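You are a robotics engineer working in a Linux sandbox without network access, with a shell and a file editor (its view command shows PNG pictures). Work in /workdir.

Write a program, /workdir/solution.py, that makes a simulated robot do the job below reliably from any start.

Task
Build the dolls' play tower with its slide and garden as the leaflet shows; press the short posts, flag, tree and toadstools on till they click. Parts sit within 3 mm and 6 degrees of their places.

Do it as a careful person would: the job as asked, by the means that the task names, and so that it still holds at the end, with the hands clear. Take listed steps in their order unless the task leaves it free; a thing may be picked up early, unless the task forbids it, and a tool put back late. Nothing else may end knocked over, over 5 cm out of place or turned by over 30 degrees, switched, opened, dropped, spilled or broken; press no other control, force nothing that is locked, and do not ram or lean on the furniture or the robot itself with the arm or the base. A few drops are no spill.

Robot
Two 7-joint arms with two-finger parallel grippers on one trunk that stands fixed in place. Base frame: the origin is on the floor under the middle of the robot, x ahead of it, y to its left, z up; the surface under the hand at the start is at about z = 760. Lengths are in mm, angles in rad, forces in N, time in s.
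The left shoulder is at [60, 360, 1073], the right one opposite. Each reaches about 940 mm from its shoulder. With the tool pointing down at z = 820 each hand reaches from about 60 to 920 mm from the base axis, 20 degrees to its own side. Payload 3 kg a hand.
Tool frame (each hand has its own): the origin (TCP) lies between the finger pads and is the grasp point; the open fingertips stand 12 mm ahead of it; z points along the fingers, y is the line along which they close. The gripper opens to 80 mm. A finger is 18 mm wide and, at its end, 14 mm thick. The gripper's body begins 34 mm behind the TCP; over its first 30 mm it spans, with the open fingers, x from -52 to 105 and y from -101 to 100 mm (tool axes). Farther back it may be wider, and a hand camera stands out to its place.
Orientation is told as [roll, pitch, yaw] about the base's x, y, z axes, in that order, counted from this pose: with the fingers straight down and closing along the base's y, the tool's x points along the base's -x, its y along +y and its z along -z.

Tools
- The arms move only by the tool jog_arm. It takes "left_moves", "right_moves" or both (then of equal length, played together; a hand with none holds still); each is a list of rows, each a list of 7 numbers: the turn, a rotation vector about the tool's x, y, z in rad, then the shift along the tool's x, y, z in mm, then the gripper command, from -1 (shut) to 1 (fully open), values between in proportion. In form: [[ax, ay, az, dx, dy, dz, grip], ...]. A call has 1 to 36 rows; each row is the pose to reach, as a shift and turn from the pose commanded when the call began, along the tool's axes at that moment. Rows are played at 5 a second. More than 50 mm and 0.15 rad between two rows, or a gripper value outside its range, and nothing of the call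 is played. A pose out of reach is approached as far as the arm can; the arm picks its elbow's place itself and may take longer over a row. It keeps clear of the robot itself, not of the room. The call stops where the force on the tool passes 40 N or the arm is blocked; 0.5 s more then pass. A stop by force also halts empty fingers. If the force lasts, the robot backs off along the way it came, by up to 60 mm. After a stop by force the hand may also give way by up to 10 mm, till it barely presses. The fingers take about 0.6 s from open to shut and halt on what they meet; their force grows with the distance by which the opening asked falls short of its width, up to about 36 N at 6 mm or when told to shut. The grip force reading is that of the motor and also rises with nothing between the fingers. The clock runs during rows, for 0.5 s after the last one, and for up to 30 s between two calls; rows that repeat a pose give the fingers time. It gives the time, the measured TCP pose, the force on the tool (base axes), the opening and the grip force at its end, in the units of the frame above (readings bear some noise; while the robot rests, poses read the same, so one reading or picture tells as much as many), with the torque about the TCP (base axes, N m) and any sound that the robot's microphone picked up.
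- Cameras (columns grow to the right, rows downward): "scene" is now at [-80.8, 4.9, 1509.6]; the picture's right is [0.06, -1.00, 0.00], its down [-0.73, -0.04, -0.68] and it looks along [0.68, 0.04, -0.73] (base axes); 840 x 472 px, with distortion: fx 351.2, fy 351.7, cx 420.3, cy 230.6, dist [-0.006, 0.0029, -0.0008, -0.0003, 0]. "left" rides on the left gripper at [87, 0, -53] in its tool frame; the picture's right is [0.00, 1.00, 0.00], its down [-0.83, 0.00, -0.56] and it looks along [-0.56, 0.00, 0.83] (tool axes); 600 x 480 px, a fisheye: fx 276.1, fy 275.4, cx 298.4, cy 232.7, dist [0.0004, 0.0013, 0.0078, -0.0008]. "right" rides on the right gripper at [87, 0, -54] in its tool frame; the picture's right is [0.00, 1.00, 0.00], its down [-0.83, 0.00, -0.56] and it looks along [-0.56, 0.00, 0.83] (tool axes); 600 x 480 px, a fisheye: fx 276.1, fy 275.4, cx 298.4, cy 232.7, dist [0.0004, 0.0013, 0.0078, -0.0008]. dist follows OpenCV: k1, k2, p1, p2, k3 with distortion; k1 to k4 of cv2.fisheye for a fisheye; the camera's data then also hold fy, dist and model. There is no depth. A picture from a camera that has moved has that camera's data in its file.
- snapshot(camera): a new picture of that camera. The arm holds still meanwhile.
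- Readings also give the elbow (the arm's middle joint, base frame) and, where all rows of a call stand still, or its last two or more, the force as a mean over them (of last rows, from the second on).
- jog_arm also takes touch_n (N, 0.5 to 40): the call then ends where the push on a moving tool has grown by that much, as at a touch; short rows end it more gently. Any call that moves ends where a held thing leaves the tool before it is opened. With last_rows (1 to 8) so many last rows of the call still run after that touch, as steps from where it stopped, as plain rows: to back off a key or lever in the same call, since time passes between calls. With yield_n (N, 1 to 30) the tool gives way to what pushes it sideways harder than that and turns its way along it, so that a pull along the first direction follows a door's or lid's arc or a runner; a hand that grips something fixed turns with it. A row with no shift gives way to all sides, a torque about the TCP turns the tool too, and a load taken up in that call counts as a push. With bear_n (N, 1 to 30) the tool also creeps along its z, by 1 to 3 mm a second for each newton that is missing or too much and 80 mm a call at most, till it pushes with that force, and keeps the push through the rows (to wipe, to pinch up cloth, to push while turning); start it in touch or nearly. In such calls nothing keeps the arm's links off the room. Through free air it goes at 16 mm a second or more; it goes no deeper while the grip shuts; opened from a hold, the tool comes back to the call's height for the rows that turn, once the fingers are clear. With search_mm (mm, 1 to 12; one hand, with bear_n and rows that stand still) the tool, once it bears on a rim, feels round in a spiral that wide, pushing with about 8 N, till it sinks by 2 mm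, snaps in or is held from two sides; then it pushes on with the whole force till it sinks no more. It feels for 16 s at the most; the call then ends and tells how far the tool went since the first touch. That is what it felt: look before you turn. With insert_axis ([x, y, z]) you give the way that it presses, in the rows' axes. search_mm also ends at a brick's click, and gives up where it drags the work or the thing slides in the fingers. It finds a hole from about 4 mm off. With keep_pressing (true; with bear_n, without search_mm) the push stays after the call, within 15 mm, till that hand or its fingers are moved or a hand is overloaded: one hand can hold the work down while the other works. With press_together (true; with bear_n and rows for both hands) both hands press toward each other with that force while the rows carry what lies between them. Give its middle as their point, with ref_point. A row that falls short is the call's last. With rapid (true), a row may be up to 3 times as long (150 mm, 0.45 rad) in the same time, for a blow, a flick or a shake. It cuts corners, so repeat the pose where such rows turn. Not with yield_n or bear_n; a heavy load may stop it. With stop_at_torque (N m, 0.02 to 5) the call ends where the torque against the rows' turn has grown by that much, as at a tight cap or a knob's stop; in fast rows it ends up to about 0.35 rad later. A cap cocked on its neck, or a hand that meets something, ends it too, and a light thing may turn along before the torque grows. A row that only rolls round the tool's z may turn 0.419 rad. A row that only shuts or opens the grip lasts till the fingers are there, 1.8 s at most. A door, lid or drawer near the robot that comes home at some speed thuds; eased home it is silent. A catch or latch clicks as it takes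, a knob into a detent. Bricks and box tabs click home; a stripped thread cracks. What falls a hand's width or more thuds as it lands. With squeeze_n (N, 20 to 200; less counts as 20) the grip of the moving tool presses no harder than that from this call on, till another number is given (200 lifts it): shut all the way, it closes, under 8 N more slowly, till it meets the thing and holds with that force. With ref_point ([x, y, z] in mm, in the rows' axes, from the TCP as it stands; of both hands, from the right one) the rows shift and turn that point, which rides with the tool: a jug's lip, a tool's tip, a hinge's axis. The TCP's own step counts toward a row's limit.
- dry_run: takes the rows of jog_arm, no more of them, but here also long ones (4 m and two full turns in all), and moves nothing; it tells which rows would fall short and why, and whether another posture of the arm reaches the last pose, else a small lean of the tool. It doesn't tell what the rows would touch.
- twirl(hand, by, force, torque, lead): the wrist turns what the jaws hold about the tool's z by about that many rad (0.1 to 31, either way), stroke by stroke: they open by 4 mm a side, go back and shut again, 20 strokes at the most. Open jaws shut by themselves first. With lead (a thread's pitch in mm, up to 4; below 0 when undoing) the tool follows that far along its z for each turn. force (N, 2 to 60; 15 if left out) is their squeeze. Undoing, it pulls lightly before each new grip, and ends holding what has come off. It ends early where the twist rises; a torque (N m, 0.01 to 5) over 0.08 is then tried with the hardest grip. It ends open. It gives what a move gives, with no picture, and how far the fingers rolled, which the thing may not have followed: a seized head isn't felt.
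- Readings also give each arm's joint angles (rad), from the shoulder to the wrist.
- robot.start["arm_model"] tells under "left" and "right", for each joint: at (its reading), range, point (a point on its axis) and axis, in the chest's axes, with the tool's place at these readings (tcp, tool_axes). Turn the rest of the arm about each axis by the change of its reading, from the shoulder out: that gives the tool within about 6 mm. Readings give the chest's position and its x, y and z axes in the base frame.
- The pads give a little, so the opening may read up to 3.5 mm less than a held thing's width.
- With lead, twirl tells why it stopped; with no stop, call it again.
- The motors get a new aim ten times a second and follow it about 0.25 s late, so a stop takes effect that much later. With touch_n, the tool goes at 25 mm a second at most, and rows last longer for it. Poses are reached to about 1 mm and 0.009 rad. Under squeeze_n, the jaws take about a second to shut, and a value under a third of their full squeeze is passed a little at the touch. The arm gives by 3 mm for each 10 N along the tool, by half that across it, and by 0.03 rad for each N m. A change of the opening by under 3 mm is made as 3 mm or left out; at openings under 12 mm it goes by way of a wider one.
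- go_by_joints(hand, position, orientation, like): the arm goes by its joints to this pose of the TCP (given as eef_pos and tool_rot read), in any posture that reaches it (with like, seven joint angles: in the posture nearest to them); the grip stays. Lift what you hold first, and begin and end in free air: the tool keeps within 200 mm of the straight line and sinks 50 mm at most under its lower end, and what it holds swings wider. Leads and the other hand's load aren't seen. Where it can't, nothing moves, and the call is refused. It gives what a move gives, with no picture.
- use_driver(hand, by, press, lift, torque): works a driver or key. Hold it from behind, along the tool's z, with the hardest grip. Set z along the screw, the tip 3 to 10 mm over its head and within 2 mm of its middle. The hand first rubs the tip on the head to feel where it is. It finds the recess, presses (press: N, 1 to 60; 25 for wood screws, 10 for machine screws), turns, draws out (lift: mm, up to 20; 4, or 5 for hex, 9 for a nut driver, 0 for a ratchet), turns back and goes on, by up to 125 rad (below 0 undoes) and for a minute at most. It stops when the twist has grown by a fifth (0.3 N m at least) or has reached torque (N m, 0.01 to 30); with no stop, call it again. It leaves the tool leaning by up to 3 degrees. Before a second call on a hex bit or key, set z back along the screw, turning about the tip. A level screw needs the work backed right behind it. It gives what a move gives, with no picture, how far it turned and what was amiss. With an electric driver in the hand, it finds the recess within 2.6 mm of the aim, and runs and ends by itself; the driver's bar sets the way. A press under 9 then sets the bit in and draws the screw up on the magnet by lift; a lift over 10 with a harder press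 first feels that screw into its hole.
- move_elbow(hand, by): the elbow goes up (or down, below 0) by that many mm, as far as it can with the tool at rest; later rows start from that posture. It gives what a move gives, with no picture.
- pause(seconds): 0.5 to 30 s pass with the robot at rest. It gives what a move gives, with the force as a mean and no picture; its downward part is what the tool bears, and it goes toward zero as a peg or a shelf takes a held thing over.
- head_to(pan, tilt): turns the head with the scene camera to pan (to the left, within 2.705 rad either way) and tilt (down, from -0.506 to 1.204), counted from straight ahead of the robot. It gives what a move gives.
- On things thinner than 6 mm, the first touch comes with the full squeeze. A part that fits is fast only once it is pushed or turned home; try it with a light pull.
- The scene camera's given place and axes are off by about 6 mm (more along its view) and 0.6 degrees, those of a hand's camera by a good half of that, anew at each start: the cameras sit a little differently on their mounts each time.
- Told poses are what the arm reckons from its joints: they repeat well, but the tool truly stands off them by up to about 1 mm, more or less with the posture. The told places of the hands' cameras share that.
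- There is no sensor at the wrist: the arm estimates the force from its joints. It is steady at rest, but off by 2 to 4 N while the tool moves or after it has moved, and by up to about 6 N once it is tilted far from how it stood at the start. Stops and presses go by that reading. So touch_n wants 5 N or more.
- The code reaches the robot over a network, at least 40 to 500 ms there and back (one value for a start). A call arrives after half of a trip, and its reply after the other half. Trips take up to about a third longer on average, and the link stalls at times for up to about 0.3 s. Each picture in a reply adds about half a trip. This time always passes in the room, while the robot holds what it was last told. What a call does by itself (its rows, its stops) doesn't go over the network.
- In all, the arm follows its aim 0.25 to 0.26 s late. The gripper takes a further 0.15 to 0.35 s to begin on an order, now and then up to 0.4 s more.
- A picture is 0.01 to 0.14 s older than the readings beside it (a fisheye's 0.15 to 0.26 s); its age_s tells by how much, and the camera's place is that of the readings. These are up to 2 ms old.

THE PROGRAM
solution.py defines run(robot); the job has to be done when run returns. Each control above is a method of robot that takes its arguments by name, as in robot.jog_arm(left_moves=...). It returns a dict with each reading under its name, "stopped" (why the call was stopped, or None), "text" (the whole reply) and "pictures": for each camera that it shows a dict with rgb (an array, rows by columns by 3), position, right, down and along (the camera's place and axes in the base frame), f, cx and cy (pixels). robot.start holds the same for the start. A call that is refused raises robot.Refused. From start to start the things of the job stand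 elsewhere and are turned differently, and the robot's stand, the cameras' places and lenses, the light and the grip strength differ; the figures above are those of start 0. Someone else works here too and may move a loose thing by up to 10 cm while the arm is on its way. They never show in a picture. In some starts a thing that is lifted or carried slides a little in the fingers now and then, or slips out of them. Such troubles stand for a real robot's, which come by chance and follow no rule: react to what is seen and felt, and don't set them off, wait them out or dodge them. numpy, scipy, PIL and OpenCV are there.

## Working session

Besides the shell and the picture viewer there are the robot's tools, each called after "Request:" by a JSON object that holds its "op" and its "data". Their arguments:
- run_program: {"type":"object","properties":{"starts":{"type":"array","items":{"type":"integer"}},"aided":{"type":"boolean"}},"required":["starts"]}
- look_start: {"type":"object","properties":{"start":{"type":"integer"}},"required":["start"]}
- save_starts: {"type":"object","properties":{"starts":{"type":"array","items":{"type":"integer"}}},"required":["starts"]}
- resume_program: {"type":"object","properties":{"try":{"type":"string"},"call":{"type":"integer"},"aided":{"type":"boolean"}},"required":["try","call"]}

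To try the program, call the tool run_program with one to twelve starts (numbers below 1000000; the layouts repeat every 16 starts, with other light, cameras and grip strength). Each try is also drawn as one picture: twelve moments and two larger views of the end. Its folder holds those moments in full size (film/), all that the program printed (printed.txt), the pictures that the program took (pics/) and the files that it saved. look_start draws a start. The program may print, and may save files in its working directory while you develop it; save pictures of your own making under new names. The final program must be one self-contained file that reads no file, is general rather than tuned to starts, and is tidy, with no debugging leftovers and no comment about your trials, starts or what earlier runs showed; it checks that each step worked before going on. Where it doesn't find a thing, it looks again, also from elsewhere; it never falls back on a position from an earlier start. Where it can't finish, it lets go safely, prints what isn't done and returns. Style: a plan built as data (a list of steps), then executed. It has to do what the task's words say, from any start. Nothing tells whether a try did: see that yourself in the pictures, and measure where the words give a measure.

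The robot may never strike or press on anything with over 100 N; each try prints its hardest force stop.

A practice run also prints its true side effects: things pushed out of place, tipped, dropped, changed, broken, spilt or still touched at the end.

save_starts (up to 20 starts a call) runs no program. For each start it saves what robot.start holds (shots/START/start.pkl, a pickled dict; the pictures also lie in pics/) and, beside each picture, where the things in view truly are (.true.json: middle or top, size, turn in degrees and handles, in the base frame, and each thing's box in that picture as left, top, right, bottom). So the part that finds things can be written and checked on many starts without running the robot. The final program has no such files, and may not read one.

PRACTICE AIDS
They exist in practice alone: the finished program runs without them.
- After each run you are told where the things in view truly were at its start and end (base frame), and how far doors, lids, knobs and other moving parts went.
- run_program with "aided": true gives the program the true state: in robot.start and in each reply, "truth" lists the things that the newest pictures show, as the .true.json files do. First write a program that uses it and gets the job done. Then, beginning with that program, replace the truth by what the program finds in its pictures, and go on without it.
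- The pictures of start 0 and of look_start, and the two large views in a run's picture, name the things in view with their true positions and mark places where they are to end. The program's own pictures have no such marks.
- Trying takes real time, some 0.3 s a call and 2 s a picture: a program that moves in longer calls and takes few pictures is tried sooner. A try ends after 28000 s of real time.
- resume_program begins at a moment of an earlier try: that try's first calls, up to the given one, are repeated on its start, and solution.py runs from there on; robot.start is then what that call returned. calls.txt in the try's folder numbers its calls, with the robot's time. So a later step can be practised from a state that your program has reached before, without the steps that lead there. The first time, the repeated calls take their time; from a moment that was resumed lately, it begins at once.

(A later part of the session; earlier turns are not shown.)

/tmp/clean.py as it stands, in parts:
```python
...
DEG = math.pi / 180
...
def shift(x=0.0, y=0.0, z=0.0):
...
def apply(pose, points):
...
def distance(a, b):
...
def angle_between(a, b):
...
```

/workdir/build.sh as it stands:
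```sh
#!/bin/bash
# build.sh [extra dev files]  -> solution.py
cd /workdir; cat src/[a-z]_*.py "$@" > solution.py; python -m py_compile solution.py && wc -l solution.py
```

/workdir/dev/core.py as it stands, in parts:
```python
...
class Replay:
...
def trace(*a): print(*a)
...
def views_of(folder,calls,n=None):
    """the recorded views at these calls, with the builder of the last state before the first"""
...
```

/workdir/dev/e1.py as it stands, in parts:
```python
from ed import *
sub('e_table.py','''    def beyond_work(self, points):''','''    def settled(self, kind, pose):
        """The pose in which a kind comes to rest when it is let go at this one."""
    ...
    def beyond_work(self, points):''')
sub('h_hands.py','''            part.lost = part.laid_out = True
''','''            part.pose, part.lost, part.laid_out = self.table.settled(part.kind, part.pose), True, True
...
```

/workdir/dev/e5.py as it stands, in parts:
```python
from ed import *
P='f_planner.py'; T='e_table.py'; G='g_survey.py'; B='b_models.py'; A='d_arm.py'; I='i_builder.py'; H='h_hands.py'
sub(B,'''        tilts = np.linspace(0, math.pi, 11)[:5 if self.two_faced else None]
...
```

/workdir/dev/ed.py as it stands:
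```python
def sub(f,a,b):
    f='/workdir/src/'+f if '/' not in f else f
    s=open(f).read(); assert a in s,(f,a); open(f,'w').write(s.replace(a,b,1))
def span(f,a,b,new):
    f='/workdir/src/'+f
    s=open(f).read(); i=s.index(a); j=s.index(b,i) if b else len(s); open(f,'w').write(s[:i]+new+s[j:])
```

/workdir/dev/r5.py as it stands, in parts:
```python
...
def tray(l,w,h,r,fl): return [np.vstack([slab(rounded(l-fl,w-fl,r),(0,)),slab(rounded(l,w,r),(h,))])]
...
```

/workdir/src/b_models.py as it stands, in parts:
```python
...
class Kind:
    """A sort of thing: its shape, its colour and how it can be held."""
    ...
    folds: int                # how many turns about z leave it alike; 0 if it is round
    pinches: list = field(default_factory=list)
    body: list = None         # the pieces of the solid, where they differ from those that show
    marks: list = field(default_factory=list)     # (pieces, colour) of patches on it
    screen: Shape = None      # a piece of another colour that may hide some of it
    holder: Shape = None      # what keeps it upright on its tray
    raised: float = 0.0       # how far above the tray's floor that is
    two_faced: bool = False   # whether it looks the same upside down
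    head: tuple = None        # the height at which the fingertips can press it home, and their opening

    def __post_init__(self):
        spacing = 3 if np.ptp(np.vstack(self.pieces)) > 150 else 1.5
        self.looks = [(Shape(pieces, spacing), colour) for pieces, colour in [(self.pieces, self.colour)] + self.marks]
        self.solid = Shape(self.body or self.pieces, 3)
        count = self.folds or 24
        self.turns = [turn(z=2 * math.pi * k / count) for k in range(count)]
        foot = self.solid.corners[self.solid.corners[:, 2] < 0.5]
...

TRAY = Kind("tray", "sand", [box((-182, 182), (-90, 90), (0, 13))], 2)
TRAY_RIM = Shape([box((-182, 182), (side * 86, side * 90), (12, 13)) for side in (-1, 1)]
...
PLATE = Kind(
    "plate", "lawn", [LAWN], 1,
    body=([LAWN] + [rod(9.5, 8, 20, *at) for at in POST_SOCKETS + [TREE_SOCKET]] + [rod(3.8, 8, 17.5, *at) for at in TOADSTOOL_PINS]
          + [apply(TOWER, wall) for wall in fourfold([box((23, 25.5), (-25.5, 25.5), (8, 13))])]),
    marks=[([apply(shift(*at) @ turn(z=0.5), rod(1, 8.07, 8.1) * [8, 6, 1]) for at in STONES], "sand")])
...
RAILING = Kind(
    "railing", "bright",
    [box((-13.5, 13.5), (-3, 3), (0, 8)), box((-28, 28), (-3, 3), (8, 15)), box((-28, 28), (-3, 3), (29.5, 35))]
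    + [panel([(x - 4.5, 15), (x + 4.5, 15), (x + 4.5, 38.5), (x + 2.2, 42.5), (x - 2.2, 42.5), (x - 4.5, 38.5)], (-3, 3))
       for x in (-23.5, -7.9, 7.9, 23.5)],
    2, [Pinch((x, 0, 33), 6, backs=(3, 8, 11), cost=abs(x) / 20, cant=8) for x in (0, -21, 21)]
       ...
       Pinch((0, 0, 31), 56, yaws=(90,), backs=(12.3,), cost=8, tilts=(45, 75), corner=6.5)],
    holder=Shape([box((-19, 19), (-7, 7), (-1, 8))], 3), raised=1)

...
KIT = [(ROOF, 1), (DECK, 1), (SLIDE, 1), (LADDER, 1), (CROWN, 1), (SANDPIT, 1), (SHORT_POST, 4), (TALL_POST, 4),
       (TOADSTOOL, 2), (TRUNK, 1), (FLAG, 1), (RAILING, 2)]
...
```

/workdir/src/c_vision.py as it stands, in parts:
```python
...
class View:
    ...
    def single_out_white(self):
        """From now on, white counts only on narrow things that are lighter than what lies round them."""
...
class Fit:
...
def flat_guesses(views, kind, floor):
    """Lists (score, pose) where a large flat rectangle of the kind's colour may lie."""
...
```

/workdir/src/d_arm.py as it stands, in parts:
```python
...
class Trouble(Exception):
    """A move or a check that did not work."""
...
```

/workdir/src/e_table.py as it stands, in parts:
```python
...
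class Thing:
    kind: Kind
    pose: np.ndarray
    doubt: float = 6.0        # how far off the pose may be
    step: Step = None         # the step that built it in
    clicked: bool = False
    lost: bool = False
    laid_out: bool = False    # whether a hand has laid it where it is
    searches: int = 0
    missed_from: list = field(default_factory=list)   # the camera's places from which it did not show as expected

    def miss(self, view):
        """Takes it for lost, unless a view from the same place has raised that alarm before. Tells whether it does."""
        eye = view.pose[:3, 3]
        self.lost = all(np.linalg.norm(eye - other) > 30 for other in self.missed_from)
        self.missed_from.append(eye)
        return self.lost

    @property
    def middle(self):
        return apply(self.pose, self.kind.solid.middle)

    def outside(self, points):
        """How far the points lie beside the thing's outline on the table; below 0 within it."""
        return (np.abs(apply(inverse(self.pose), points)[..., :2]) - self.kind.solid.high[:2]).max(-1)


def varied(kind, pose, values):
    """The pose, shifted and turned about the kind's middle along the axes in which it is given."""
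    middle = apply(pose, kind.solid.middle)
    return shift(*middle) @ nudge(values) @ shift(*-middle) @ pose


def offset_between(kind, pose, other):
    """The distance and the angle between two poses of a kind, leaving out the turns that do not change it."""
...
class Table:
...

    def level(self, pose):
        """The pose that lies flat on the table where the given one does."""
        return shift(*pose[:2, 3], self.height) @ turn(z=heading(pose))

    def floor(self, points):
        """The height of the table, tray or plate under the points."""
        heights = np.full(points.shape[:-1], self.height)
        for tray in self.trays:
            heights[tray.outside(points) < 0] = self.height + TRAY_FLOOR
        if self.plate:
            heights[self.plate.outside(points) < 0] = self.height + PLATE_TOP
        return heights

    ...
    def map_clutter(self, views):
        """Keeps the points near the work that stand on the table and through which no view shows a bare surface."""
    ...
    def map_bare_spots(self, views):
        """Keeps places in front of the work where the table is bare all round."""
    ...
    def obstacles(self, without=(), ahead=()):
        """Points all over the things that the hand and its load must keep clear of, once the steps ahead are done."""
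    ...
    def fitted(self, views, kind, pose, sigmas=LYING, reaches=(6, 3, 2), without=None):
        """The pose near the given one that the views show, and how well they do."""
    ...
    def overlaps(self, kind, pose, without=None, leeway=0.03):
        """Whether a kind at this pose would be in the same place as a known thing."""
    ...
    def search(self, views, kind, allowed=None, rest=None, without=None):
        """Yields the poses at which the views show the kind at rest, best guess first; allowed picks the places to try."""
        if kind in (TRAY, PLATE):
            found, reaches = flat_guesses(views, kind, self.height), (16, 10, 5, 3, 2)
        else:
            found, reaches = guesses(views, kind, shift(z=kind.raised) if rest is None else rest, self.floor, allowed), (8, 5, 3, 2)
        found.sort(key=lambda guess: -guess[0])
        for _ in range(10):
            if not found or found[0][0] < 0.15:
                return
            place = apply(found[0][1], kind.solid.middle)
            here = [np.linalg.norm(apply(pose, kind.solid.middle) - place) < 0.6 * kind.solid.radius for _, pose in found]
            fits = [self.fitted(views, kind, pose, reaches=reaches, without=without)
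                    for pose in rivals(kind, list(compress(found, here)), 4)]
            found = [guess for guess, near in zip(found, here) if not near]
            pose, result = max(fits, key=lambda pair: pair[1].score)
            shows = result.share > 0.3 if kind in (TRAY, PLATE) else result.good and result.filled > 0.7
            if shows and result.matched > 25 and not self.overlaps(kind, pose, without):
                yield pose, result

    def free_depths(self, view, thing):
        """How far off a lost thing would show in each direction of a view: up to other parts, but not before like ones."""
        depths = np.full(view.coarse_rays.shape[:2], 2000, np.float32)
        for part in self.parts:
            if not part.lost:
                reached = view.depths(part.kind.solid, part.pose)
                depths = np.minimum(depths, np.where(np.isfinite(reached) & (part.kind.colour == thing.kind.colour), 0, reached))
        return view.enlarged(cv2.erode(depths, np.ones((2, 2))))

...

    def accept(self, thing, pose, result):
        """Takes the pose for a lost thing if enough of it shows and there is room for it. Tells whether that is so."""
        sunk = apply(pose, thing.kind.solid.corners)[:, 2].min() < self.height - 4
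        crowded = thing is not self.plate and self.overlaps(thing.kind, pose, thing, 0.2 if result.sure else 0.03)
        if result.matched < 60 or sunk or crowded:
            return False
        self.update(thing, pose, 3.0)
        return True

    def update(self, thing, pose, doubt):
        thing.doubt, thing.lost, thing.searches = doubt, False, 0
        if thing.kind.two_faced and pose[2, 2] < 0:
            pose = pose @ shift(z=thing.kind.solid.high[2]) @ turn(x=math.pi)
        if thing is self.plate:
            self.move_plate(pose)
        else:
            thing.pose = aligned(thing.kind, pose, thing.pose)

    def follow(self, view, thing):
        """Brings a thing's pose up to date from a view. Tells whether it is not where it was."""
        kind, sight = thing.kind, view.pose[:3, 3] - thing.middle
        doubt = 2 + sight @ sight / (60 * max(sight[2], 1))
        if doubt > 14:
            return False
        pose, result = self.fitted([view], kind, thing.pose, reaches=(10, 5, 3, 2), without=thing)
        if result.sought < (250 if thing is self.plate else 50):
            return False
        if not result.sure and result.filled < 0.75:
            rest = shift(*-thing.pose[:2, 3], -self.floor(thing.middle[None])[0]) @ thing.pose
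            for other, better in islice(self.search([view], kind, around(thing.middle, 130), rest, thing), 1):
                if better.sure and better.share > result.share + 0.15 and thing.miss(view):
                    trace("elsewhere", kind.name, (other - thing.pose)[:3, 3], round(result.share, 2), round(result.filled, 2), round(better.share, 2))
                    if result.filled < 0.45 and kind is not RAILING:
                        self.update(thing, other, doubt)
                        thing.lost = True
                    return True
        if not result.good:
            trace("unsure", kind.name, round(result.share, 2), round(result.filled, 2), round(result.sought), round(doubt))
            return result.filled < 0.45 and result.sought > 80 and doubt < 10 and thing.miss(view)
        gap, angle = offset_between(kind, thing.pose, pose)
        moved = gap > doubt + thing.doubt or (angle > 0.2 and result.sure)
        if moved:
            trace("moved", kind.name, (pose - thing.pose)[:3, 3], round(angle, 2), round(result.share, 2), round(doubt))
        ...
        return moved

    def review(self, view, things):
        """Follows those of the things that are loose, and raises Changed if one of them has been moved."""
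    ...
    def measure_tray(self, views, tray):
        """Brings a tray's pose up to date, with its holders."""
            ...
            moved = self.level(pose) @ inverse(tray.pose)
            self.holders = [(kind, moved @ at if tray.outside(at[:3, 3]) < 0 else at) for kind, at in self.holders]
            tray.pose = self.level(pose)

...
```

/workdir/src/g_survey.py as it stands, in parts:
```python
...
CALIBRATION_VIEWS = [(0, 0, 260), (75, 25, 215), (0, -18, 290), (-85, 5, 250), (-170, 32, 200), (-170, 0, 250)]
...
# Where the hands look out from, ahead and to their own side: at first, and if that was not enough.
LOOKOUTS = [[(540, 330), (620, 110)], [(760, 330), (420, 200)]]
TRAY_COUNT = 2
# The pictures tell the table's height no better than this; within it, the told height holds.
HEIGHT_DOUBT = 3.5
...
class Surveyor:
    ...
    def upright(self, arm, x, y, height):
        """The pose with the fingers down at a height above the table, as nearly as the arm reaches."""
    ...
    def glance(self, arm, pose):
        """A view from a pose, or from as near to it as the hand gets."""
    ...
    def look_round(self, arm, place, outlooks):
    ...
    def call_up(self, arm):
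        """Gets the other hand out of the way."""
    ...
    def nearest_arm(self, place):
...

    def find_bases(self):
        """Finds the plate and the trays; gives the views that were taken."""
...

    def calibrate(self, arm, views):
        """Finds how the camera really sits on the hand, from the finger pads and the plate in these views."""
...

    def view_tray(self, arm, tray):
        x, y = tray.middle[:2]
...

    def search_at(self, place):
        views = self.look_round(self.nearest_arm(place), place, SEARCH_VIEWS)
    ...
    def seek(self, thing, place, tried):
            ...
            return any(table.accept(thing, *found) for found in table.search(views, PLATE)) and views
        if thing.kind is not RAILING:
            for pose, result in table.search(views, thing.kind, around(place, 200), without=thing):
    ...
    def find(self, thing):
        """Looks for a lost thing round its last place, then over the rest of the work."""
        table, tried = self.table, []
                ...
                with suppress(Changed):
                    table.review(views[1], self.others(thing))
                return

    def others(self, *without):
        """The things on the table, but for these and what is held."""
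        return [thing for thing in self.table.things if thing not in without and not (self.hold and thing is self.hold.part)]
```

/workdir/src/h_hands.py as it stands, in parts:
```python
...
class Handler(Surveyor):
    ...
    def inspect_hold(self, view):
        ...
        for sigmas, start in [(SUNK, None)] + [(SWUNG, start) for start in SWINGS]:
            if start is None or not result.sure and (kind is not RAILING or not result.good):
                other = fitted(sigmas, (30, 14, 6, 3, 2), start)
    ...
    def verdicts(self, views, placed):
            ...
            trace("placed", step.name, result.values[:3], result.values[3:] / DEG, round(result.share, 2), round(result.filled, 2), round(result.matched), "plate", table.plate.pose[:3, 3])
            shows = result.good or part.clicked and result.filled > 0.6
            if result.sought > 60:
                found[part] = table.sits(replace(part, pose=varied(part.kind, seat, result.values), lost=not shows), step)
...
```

```bash
cd /workdir; cp -r src old/src_026; cd dev; cat > e2.py <<'E'
from ed import *
sub('c_vision.py','''    @property
    def good(self):''','''    @property
    def faint(self):
        return self.share > 0.28 and self.filled > 0.5 and self.matched > 100

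    @property
    def good(self):''')
sub('e_table.py','''            shows = result.share > 0.3 if kind in (TRAY, PLATE) else result.good and result.filled > 0.7
''','''            shows = result.faint and result.filled > 0.62 if kind in (TRAY, PLATE) else result.good and result.filled > 0.7
''')
span('e_table.py','''    def accept(self, thing, pose, result):''','''    def update(self''','''    def supported(self, thing, pose):
        """Whether the thing at this pose would rest on something."""
        points = apply(pose, thing.kind.solid.surface)
        return (points[:, 2].min() > self.height - 4 and ((points[:, 2] - self.floor(points)).min() < 10
                or cKDTree(self.obstacles([thing])).query(points)[0].min() < 6))

    def accept(self, thing, pose, result):
        """Takes the pose for a lost thing if enough of it shows and it could lie so. Tells whether that is the case."""
        crowded = thing is not self.plate and self.overlaps(thing.kind, pose, thing, 0.2 if result.sure else 0.03)
        if result.matched < 60 or crowded or not self.supported(thing, pose):
            return False
        self.update(thing, pose, 3.0)
        return True

''')
sub('e_table.py','''    def level(self, pose):''','''    def missing(self, kind):
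        return dict(KIT)[kind] - sum(part.kind is kind for part in self.parts)

    def level(self, pose):''')
span('g_survey.py','''    def find_bases(self):''','''    def calibrate(self''','''    def look_out(self, lookouts):
        views = []
        for x, y in lookouts:
            for arm in sorted(self.arms, key=lambda arm: -abs(arm.pose[1, 3])):
                if abs(y) < 250:
                    self.call_up(arm)
                views.append(self.glance(arm, self.upright(arm, x, arm.side * y, 330)))
        return views

    def find_bases(self, views, kind, bases, count):
        """Adds the plate or the trays to a list; if the views do not show all, first adds more views."""
        for lookouts in ([], MORE_LOOKOUTS):
            if len(bases) < count:
                views += self.look_out(lookouts)
                bases.clear()
                for pose, _ in islice(self.table.search(views, kind), count):
                    bases.append(Thing(kind, pose))
        return bases

''')
span('g_survey.py','''    def view_tray(self, arm, tray):''','''    def search_at(self''','''    def view_tray(self, tray):
        (x, y, _), arm = tray.middle, self.nearest_arm(tray.middle)
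        self.call_up(arm)
        views = [self.glance(arm, self.upright(arm, x + ahead, y + arm.side * outward, height))
                 for ahead, outward, height in TRAY_VIEWS]
        self.table.measure_tray(views, tray)
        return views

    def take_stock(self, areas):
        """Adds the parts of the kit that show best in the areas, each given as views and a test of points."""
        table = self.table
        for kind, _ in KIT:
            found = [option for views, allowed in areas if table.missing(kind) for option in table.search(views, kind, allowed)]
            for pose, _ in sorted(found, key=lambda option: -option[1].share * option[1].filled):
                if table.missing(kind) and not table.overlaps(kind, pose):
                    table.parts.append(Thing(kind, pose))

    def survey(self):
        """Finds the plate, the trays, the parts and what stands round them."""
        table, views = self.table, self.look_out(LOOKOUTS)
        plates = self.find_bases(views, PLATE, [], 1)
        if not plates:
            raise Trouble("the plate is not to be seen")
        table.plate = plates[0]
        for arm in self.arms:
            views += self.look_round(arm, table.plate.middle, CALIBRATION_VIEWS)
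            self.calibrate(arm, views[-len(CALIBRATION_VIEWS):])
        self.find_bases(views, TRAY, table.trays, TRAY_COUNT)
        areas = [(self.view_tray(tray), tray.covers) for tray in sorted(table.trays, key=lambda tray: tray.middle[1])]
        self.take_stock(areas)
        views += [view for seen, _ in areas for view in seen]
        table.map_clutter(views)
        table.map_bare_spots(views)
        table.holders = [(part.kind, part.pose) for part in table.parts if part.kind.holder]

    def prepare(self):
        """Surveys the table, afresh if the views do not agree or much is missing. The rest counts as lost."""
        for attempts_left in (2, 1, 0):
            self.table = table = Table()
            try:
                self.survey()
                if sum(table.missing(kind) for kind, _ in KIT) <= FEW_PARTS:
                    break
            except Trouble as trouble:
                if not attempts_left:
                    raise
                print(f"survey: {trouble}")
        for kind, _ in KIT:
            table.parts += [Thing(kind, shift(*table.plate.middle[:2], 0), lost=True) for _ in range(table.missing(kind))]

''')
sub('g_survey.py','''LOOKOUTS = [[(540, 330), (620, 110)], [(760, 330), (420, 200)]]
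TRAY_COUNT = 2
''','''LOOKOUTS, MORE_LOOKOUTS = [(540, 330), (620, 110)], [(760, 330), (420, 200)]
# Where a hand looks at a tray from: ahead of its middle, to the hand's own side and above the table.
TRAY_VIEWS = [(-100, -30, 220), (-30, 110, 290), (120, 90, 290), (90, -40, 220)]
TRAY_COUNT, FEW_PARTS = 2, 3
''')
sub('e_table.py','''

def varied(kind''','''
    def covers(self, points):
        return self.outside(points) < 0


def varied(kind''')
sub('e_table.py','heights[tray.outside(points) < 0]','heights[tray.covers(points)]')
sub('e_table.py','heights[self.plate.outside(points) < 0]','heights[self.plate.covers(points)]')
sub('e_table.py','if tray.outside(at[:3, 3]) < 0 else','if tray.covers(at[:3, 3]) else')
sub('g_survey.py','''        """Looks for a lost thing round its last place, then over the rest of the work."""''','''        """Looks for a lost thing round its last place, then over the rest of the work, and last for a faint sign where it was."""''')
sub('g_survey.py','''                    table.review(views[1], self.others(thing))
                return
''','''                    table.review(views[1], self.others(thing))
                return
        views = self.search_at(np.array([*thing.middle[:2], table.height + 20]))
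        pose, result = table.fitted(views, thing.kind, thing.pose, without=thing)
        trace("faint", thing.kind.name, round(result.share, 2), round(result.filled, 2), round(result.matched))
        if result.faint:
            table.accept(thing, pose, result)
''')
sub('h_hands.py','''            shows = result.good or part.clicked and result.filled > 0.6
''','''            shows = result.good or result.filled > 0.6 and (part.clicked or part.kind.pale and result.faint)
''')
sub('b_models.py','''    head: tuple = None ''','''    pale: bool = False        # whether it is about as white as the table
    head: tuple = None ''')
sub('b_models.py','''(-1, 8))], 3), raised=1)''','''(-1, 8))], 3), raised=1, pale=True)''')
sub('e_table.py','''and kind is not RAILING:''','''and not kind.pale:''')
sub('g_survey.py','''if thing.kind is not RAILING:''','''if not thing.kind.pale:''')
sub('h_hands.py','''(kind is not RAILING or not result.good)''','''not (kind.pale and result.good)''')
E
python e2.py; grep -n RAILING ../src/[c-i]*.py
cat > t86.py <<'E'
from core import *
import core
core.trace=lambda *a:None
for f in sys.argv[1:]:
    ns=sorted(int(x.split('state_')[1][:-4]) for x in glob.glob(f'/workdir/runs/{f}/state_*.pkl'))
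    R=Replay(f); sn=[(i+1,l[1]['camera']) for i,l in enumerate(R.log[:ns[0]]) if l[0]=='snapshot']
    k=next(i for i in range(len(sn)) if all(c=='left' for _,c in sn[i:i+6]))
    if len(sn)!=k+20 and sn[k+6][1]!='left': print(f,'skip'); continue
    r=next(i for i in range(k,len(sn)) if sn[i][1]=='right')
    b,vs=views_of(f,[c for c,_ in sn[r-4:r]+sn[-4:]],ns[0]); T=b.table; old=T.parts; T.parts=[]; t0=time.time()
    trays=sorted(T.trays,key=lambda t:t.middle[1])
    b.take_stock([(vs[4:],trays[0].covers),(vs[:4],trays[1].covers)])
    e=[(round(min(offset_between(p.kind,p.pose,o.pose)[0] for p in T.parts if p.kind is o.kind)) if any(p.kind is o.kind for p in T.parts) else 99,o.kind.name) for o in old]
    print(f,len(T.parts),[x for x in e if x[0]>1],round(time.time()-t0))
E
python t86.py $(cd ../runs; ls -d 026_* 021_* 020_* 019_*)
```

```text
Still running in the background as job /tmp/bash_jobs.1000/4301f94c711d (pid 11422).
```

```bash
J=/tmp/bash_jobs.1000/4301f94c711d; cat $J/stdout $J/stderr; cat $J/rc 2>/dev/null; ps aux | grep t86 | head -3
```

```text
019_start35 20 [] 38
019_start42 20 [] 41
020_start20 20 [] 36
020_start26 20 [] 40
020_start27 20 [] 34
020_start28 20 [] 39
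020_start30 20 [] 42
020_start31 20 [] 37
021_start39 20 [] 35
021_start40 20 [] 38
021_start43 20 [(162, 'railing'), (299, 'railing')] 37
021_start44 20 [] 38
021_start45 10 [(99, 'roof'), (99, 'deck'), (99, 'short post'), (99, 'short post'), (99, 'short post'), (99, 'short post'), (656, 'tall post'), (612, 'tall post'), (569, 'tall post'), (525, 'tall post'), (533, 'railing'), (573, 'railing'), (5, 'slide'), (4, 'crown'), (4, 'toadstool')] 41
021_start46 skip
021_start47 20 [] 35
021_start48 20 [] 39
026_start49 20 [] 41
026_start50 20 [(139, 'railing')] 39
026_start51 20 [] 39
026_start52 20 [] 38
026_start53 20 [] 39
026_start54 20 [(138, 'railing')] 39
026_start57 20 [] 38
026_start58 8 [(4, 'slide'), (2, 'ladder'), (2, 'crown'), (99, 'sandpit'), (2, 'toadstool'), (2, 'trunk'), (2, 'flag'), (238, 'railing'), (192, 'railing'), (99, 'roof'), (99, 'deck'), (99, 'short post'), (99, 'short post'), (99, 'short post'), (99, 'short post'), (99, 'tall post'), (99, 'tall post'), (99, 'tall post'), (99, 'tall post')] 37
0
agent    11570  0.0  0.0   4320  2664 ?        S    14:20   0:00 grep t86
```

```bash
cd /workdir/dev; cat > t87.py <<'E'
from core import *
import core
core.trace=lambda *a:None
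for f in sys.argv[1:]:
    ns=sorted(int(x.split('state_')[1][:-4]) for x in glob.glob(f'/workdir/runs/{f}/state_*.pkl'))
    R=Replay(f); sn=[(i+1,l[1]['camera']) for i,l in enumerate(R.log[:ns[0]]) if l[0]=='snapshot']
    k=next(i for i in range(len(sn)) if all(c=='left' for _,c in sn[i:i+10]))
    r=next(i for i in range(k,len(sn)) if sn[i][1]=='right')
    b,vs=views_of(f,[c for c,_ in sn[r-4:r]+sn[-4:]],ns[0]); T=b.table; old=[p for p in T.parts if p.kind is RAILING]; T.parts=[p for p in T.parts if p.kind is not RAILING]
    trays=sorted(T.trays,key=lambda t:t.middle[1])
    for mode in (0,1):
        t0=time.time(); out=[]
        if mode:
            for v in vs: v.single_out_white()
        for V,tr in [(vs[4:],trays[0]),(vs[:4],trays[1])]:
            for p,res in T.search(V,RAILING,tr.covers):
                ok=min(distance(p,o.pose) for o in old)<4
                out.append(f"{'T' if ok else 'f'} {res.share:.2f} {res.filled:.2f} {res.matched:.0f} o{tr.outside(p[:3,3]):.0f} |")
        print(f,mode,*out,round(time.time()-t0),flush=True)
E
python t87.py 021_start43 026_start50 026_start54 026_start52 021_start44 > o1.txt & python t87.py 026_start49 026_start51 026_start53 021_start47 021_start39 > o2.txt; wait; cat o1.txt o2.txt
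```

```text
021_start43 0 f 0.52 1.00 136 o3 | T 0.82 0.99 473 o-27 | T 0.79 0.98 376 o-27 | f 0.93 0.99 249 o0 | f 0.93 0.99 245 o0 | 10
021_start43 1 T 0.82 0.99 476 o-27 | T 0.78 0.98 379 o-27 | 8
026_start50 0 f 0.80 0.99 182 o1 | f 0.55 0.99 112 o2 | T 0.81 0.95 448 o-27 | T 0.82 0.98 411 o-27 | 10
026_start50 1 T 0.82 0.98 418 o-27 | T 0.81 0.95 450 o-27 | 7
026_start54 0 f 0.72 1.00 210 o2 | T 0.80 0.93 481 o-27 | T 0.74 0.93 370 o-27 | 10
026_start54 1 T 0.80 0.93 480 o-27 | T 0.74 0.93 370 o-27 | 8
026_start52 0 T 0.84 0.94 510 o-26 | T 0.78 0.97 390 o-26 | 9
026_start52 1 f 0.46 0.77 116 o4 | T 0.84 0.94 510 o-26 | T 0.78 0.97 390 o-26 | 7
021_start44 0 T 0.80 0.93 491 o-26 | T 0.77 0.96 373 o-26 | f 0.45 0.90 152 o-7 | 9
021_start44 1 T 0.80 0.93 491 o-26 | T 0.77 0.95 379 o-26 | 7
026_start49 0 T 0.80 0.93 483 o-26 | T 0.81 0.95 408 o-26 | 10
026_start49 1 T 0.80 0.93 487 o-26 | T 0.82 0.95 411 o-26 | 7
026_start51 0 T 0.84 0.95 499 o-27 | T 0.82 0.99 389 o-27 | 10
026_start51 1 T 0.82 0.99 392 o-27 | T 0.84 0.95 500 o-27 | 7
026_start53 0 T 0.78 0.93 474 o-26 | T 0.62 0.91 299 o-26 | 10
026_start53 1 T 0.78 0.92 473 o-26 | T 0.62 0.91 301 o-26 | f 0.46 0.82 153 o-7 | 8
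021_start47 0 T 0.76 0.98 380 o-26 | T 0.76 0.95 457 o-26 | 9
021_start47 1 f 0.48 0.72 100 o4 | T 0.76 0.98 385 o-26 | T 0.76 0.95 457 o-26 | f 0.50 0.81 181 o-12 | 8
021_start39 0 f 0.48 0.90 150 o5 | T 0.79 0.93 454 o-26 | T 0.76 0.97 366 o-27 | 10
021_start39 1 T 0.78 0.93 455 o-26 | T 0.76 0.97 373 o-27 | 8
```

```bash
cd /workdir/dev; cat > e3.py <<'E'
from ed import *
span('g_survey.py','''    def take_stock(self, areas):''','''    def survey(self):''','''    def take_stock(self, tray_views):
        """Adds the parts of the kit that show best on the trays, clear of the rims."""
        table = self.table
        for kind, _ in KIT:
            found = [(result.score, pose) for tray, views in tray_views.items()
                     for pose, result in table.search(views, kind, tray.covers) if tray.outside(pose[:3, 3]) < -10]
            for _, pose in sorted(found, key=lambda option: -option[0]):
                if table.missing(kind) and not table.overlaps(kind, pose):
                    table.parts.append(Thing(kind, pose))

''')
sub('g_survey.py','''        areas = [(self.view_tray(tray), tray.covers) for tray in sorted(table.trays, key=lambda tray: tray.middle[1])]
        self.take_stock(areas)
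        views += [view for seen, _ in areas for view in seen]
''','''        tray_views = {tray: self.view_tray(tray) for tray in sorted(table.trays, key=lambda tray: tray.middle[1])}
        self.take_stock(tray_views)
        views = sum(tray_views.values(), views)
''')
E
python e3.py
python - <<'E'
s=open('t86.py').read()
s=s.replace("sn[i:i+6]))","sn[i:i+10]),None) if 0 else next((i for i in range(len(sn)) if all(c=='left' for _,c in sn[i:i+10])),None)".replace("),None) if 0 else","),None) if 0 else"))
s=open('t86.py').read()
s=s.replace("k=next(i for i in range(len(sn)) if all(c=='left' for _,c in sn[i:i+6]))","k=next((i for i in range(len(sn)) if all(c=='left' for _,c in sn[i:i+10])),None)")
s=s.replace("if len(sn)!=k+20 and sn[k+6][1]!='left':","if k is None:")
s=s.replace("b.take_stock([(vs[4:],trays[0].covers),(vs[:4],trays[1].covers)])","b.take_stock({trays[0]:vs[4:],trays[1]:vs[:4]})")
s=s.replace("round(time.time()-t0))","round(time.time()-t0),flush=True)")
open('t86.py','w').write(s)
E
timeout 560 python t86.py 021_start43 026_start50 026_start54 026_start52 021_start44 021_start45 019_start35 020_start20 020_start27 > o1.txt & timeout 560 python t86.py 026_start49 026_start51 026_start53 026_start57 021_start47 021_start39 021_start40 021_start48 020_start31 > o2.txt; wait; cat o1.txt o2.txt
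```

```text
021_start43 20 [] 35
026_start50 20 [] 33
026_start54 20 [] 34
026_start52 20 [] 36
021_start44 20 [] 36
021_start45 8 [(99, 'roof'), (99, 'deck'), (99, 'short post'), (99, 'short post'), (99, 'short post'), (99, 'short post'), (99, 'tall post'), (99, 'tall post'), (99, 'tall post'), (99, 'tall post'), (99, 'railing'), (99, 'railing'), (5, 'slide')] 42
019_start35 20 [] 40
020_start20 20 [] 40
020_start27 20 [] 33
026_start49 20 [] 37
026_start51 20 [] 33
026_start53 20 [] 34
026_start57 20 [] 36
021_start47 20 [] 35
021_start39 20 [] 37
021_start40 20 [] 39
021_start48 20 [] 40
020_start31 20 [] 36
```

```bash
cd /workdir/dev; head -8 ../runs/021_start45/trace.txt | cut -c1-160; cat ../runs/021_start45/printed.txt; python - <<'E'
from core import *
f='021_start45'
ns=sorted(int(x.split('state_')[1][:-4]) for x in glob.glob(f'/workdir/runs/{f}/state_*.pkl'))
R=Replay(f); print([(i+1,l[1]['camera'][0]) for i,l in enumerate(R.log[:ns[0]]) if l[0]=='snapshot'])
E
```

```text
[17] elbow left 32 [ 329.  194. 1155.] [ 329.  194. 1156.] 0.2 [ 0.41  1.09  0.54  0.83 -0.49  1.32 -2.83] [ 0.42  1.09  0.53  0.83 -0.48  1.31 -2.83]
[18] left [ 2.98 -1.13 -6.58] [ 0.23 -0.33  0.76] 0.86 [ 633.86 -103.8   760.  ]
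[19] elbow left 32 [ 329.  194. 1156.] [ 329.  194. 1156.] 2.0 [ 0.42  1.09  0.53  0.83 -0.48  1.31 -2.83] [ 0.42  1.09  0.53  0.83 -0.48  1.31 -2.83]
[40] right [-1.42  0.86 -0.83] [ 0.09  0.51 -0.13] 0.88 [ 636.01 -101.8   760.01]
[56] tray [-2.5   0.17  0.89  0.   -0.   -0.01] 0.5 1293
[56] tray [-0.11  1.28  0.45  0.   -0.    0.  ] 0.73 1848
[56] tray [37.65  2.75  0.87  0.   -0.    0.  ] 0.69 1564
[56] state sandpit
The play tower is built.
calls 550 real s 2308 cpu s 132
[(2, 'r'), (4, 'l'), (7, 'l'), (9, 'l'), (11, 'l'), (13, 'l'), (15, 'l'), (18, 'l'), (21, 'l'), (23, 'l'), (25, 'l'), (27, 'l'), (30, 'r'), (32, 'r'), (34, 'r'), (36, 'r'), (38, 'r'), (40, 'r'), (42, 'r'), (44, 'r'), (46, 'r'), (48, 'r'), (50, 'r'), (52, 'r'), (54, 'r'), (56, 'r')]
```

```bash
cd /workdir/dev; cat > e4.py <<'E'
from ed import *
span('g_survey.py','''    def find_bases(self''','''    def calibrate(self''','''    def find_base(self, find, views):
        """Lets a function find the plate or the trays in the views, adding more views if it does not."""
        if not find(views):
            views += self.look_out(MORE_LOOKOUTS)
            find(views)

''')
sub('g_survey.py','''        plates = self.find_bases(views, PLATE, [], 1)
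        if not plates:
            raise Trouble("the plate is not to be seen")
        table.plate = plates[0]
''','''        self.find_base(table.find_plate, views)
        if not table.plate:
            raise Trouble("the plate is not to be seen")
''')
sub('g_survey.py','''        self.find_bases(views, TRAY, table.trays, TRAY_COUNT)
''','''        self.find_base(table.find_trays, views)
''')
sub('g_survey.py','''TRAY_COUNT, FEW_PARTS = 2, 3
''','''# With more parts missing than this, the survey is made afresh.
FEW_PARTS = 3
''')
sub('e_table.py','''    def free_depths(self''','''    def find_plate(self, views):
        self.plate = next((Thing(PLATE, pose) for pose, _ in self.search(views, PLATE)), None)
        return self.plate is not None

    def find_trays(self, views):
        self.trays = []
        for pose, _ in islice(self.search(views, TRAY), TRAY_COUNT):
            self.trays.append(Thing(TRAY, pose))
        return len(self.trays) == TRAY_COUNT

    def free_depths(self''')
sub('b_models.py','''TRAY = Kind("tray"''','''TRAY_COUNT = 2
TRAY = Kind("tray"''')
E
python e4.py
cat > t88.py <<'E'
from core import *
import core
core.trace=lambda *a:None
for f in sys.argv[1:]:
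    ns=sorted(int(x.split('state_')[1][:-4]) for x in glob.glob(f'/workdir/runs/{f}/state_*.pkl'))
    R=Replay(f); sn=[(i+1,l[1]['camera']) for i,l in enumerate(R.log[:ns[0]]) if l[0]=='snapshot']
    b,vs=views_of(f,[c for c,_ in sn[:4]],ns[0]); T=Table(); out=[]
    for a in b.arms: a.mount=np.eye(4)
    for s,p in sorted(flat_guesses(vs,PLATE,760.),key=lambda g:-g[0])[:4]:
        q,r=T.fitted(vs,PLATE,p,reaches=(16,10,5,3,2))
        out.append(f'| {s:.2f} e{distance(q,b.table.plate.pose):.0f} {angle_between(q,b.table.plate.pose)/DEG:.0f} {r.share:.2f} {r.filled:.2f} {r.score:.0f}')
    print(f,*out,T.find_plate(vs),round(angle_between(T.plate.pose,b.table.plate.pose)/DEG))
E
python t88.py $(cd ../runs; ls -d 026_*)
```

```text
026_start49 | 0.89 e1 180 0.74 0.76 949 | 0.89 e2 0 0.96 0.98 2079 | 0.24 e628 97 0.00 0.00 0 | 0.24 e628 83 0.00 0.00 0 True 0
026_start50 | 0.89 e3 0 0.75 0.94 1274 | 0.89 e2 180 0.59 0.74 612 | 0.24 e442 65 0.00 0.00 0 | 0.24 e442 115 0.00 0.00 0 True 0
026_start51 | 0.79 e10 179 0.51 0.76 422 | 0.79 e10 0 0.64 0.88 779 | 0.25 e606 108 0.00 0.00 0 | 0.25 e606 72 0.00 0.00 0 True 0
026_start52 | 0.89 e4 180 0.72 0.76 921 | 0.89 e4 0 0.92 0.96 1956 | 0.24 e617 174 0.00 0.00 0 | 0.24 e617 6 0.00 0.00 0 True 0
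026_start53 | 0.86 e6 0 0.74 0.81 1002 | 0.86 e6 180 0.61 0.69 573 | 0.24 e543 81 0.00 0.00 0 | 0.24 e543 99 0.00 0.00 0 True 0
026_start54 | 0.86 e6 180 0.45 0.71 349 | 0.86 e6 0 0.60 0.89 787 | 0.24 e580 174 0.00 0.00 0 | 0.24 e580 6 0.00 0.00 0 True 0
026_start57 | 0.91 e1 180 0.60 0.70 607 | 0.91 e1 0 0.74 0.86 1151 | 0.24 e566 98 0.00 0.00 0 | 0.24 e566 82 0.00 0.00 0 True 0
026_start58 | 0.86 e5 180 0.38 0.72 241 | 0.86 e5 0 0.51 0.87 524 | 0.25 e510 173 0.00 0.00 0 | 0.25 e510 7 0.00 0.00 0 True 0
```

```bash
cd /workdir; ./build.sh dev/rec.py; cd dev; timeout 500 python synth.py 4 | tail -5 | cut -c1-200
```

```text
2603 solution.py
 trunk        r c  0.1 tilt   0 g 0.0 | c 0.1 spin   76 str 523 room 20.5, 22 ov 19 | c 0.0 spin  -23 str 473 room 12.6, 22 ov 16 0.1s 
 flag         r c  2.0 tilt   0 g 0.4 | c 0.8 spin  -74 str 444 room  3.7, 11 ov 41 | c 0.9 spin  -45 str 605 room  1.9, 22 ov  5 0.4s 
 toadstool 1  r c  2.7 tilt -24 g 1.5 | c 0.0 spin    9 str 382 room  7.4, 22 ov 16 | c 1.2 spin   64 str 514 room  2.8, 22 ov  7 3.9s 
 toadstool 2  r c  1.9 tilt -24 g 1.5 | c 0.1 spin  -77 str 427 room  6.9, 22 ov  3 | c 0.3 spin   43 str 465 room  4.3, 22 ov  4 2.0s 
 crown        r c  0.0 tilt   0 g 0.0 | c 0.0 spin  -36 str 534 room  6.5, 22 ov 13 | c 0.0 spin   -8 str 470 room 16.2, 22 ov 14 0.1s 
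```

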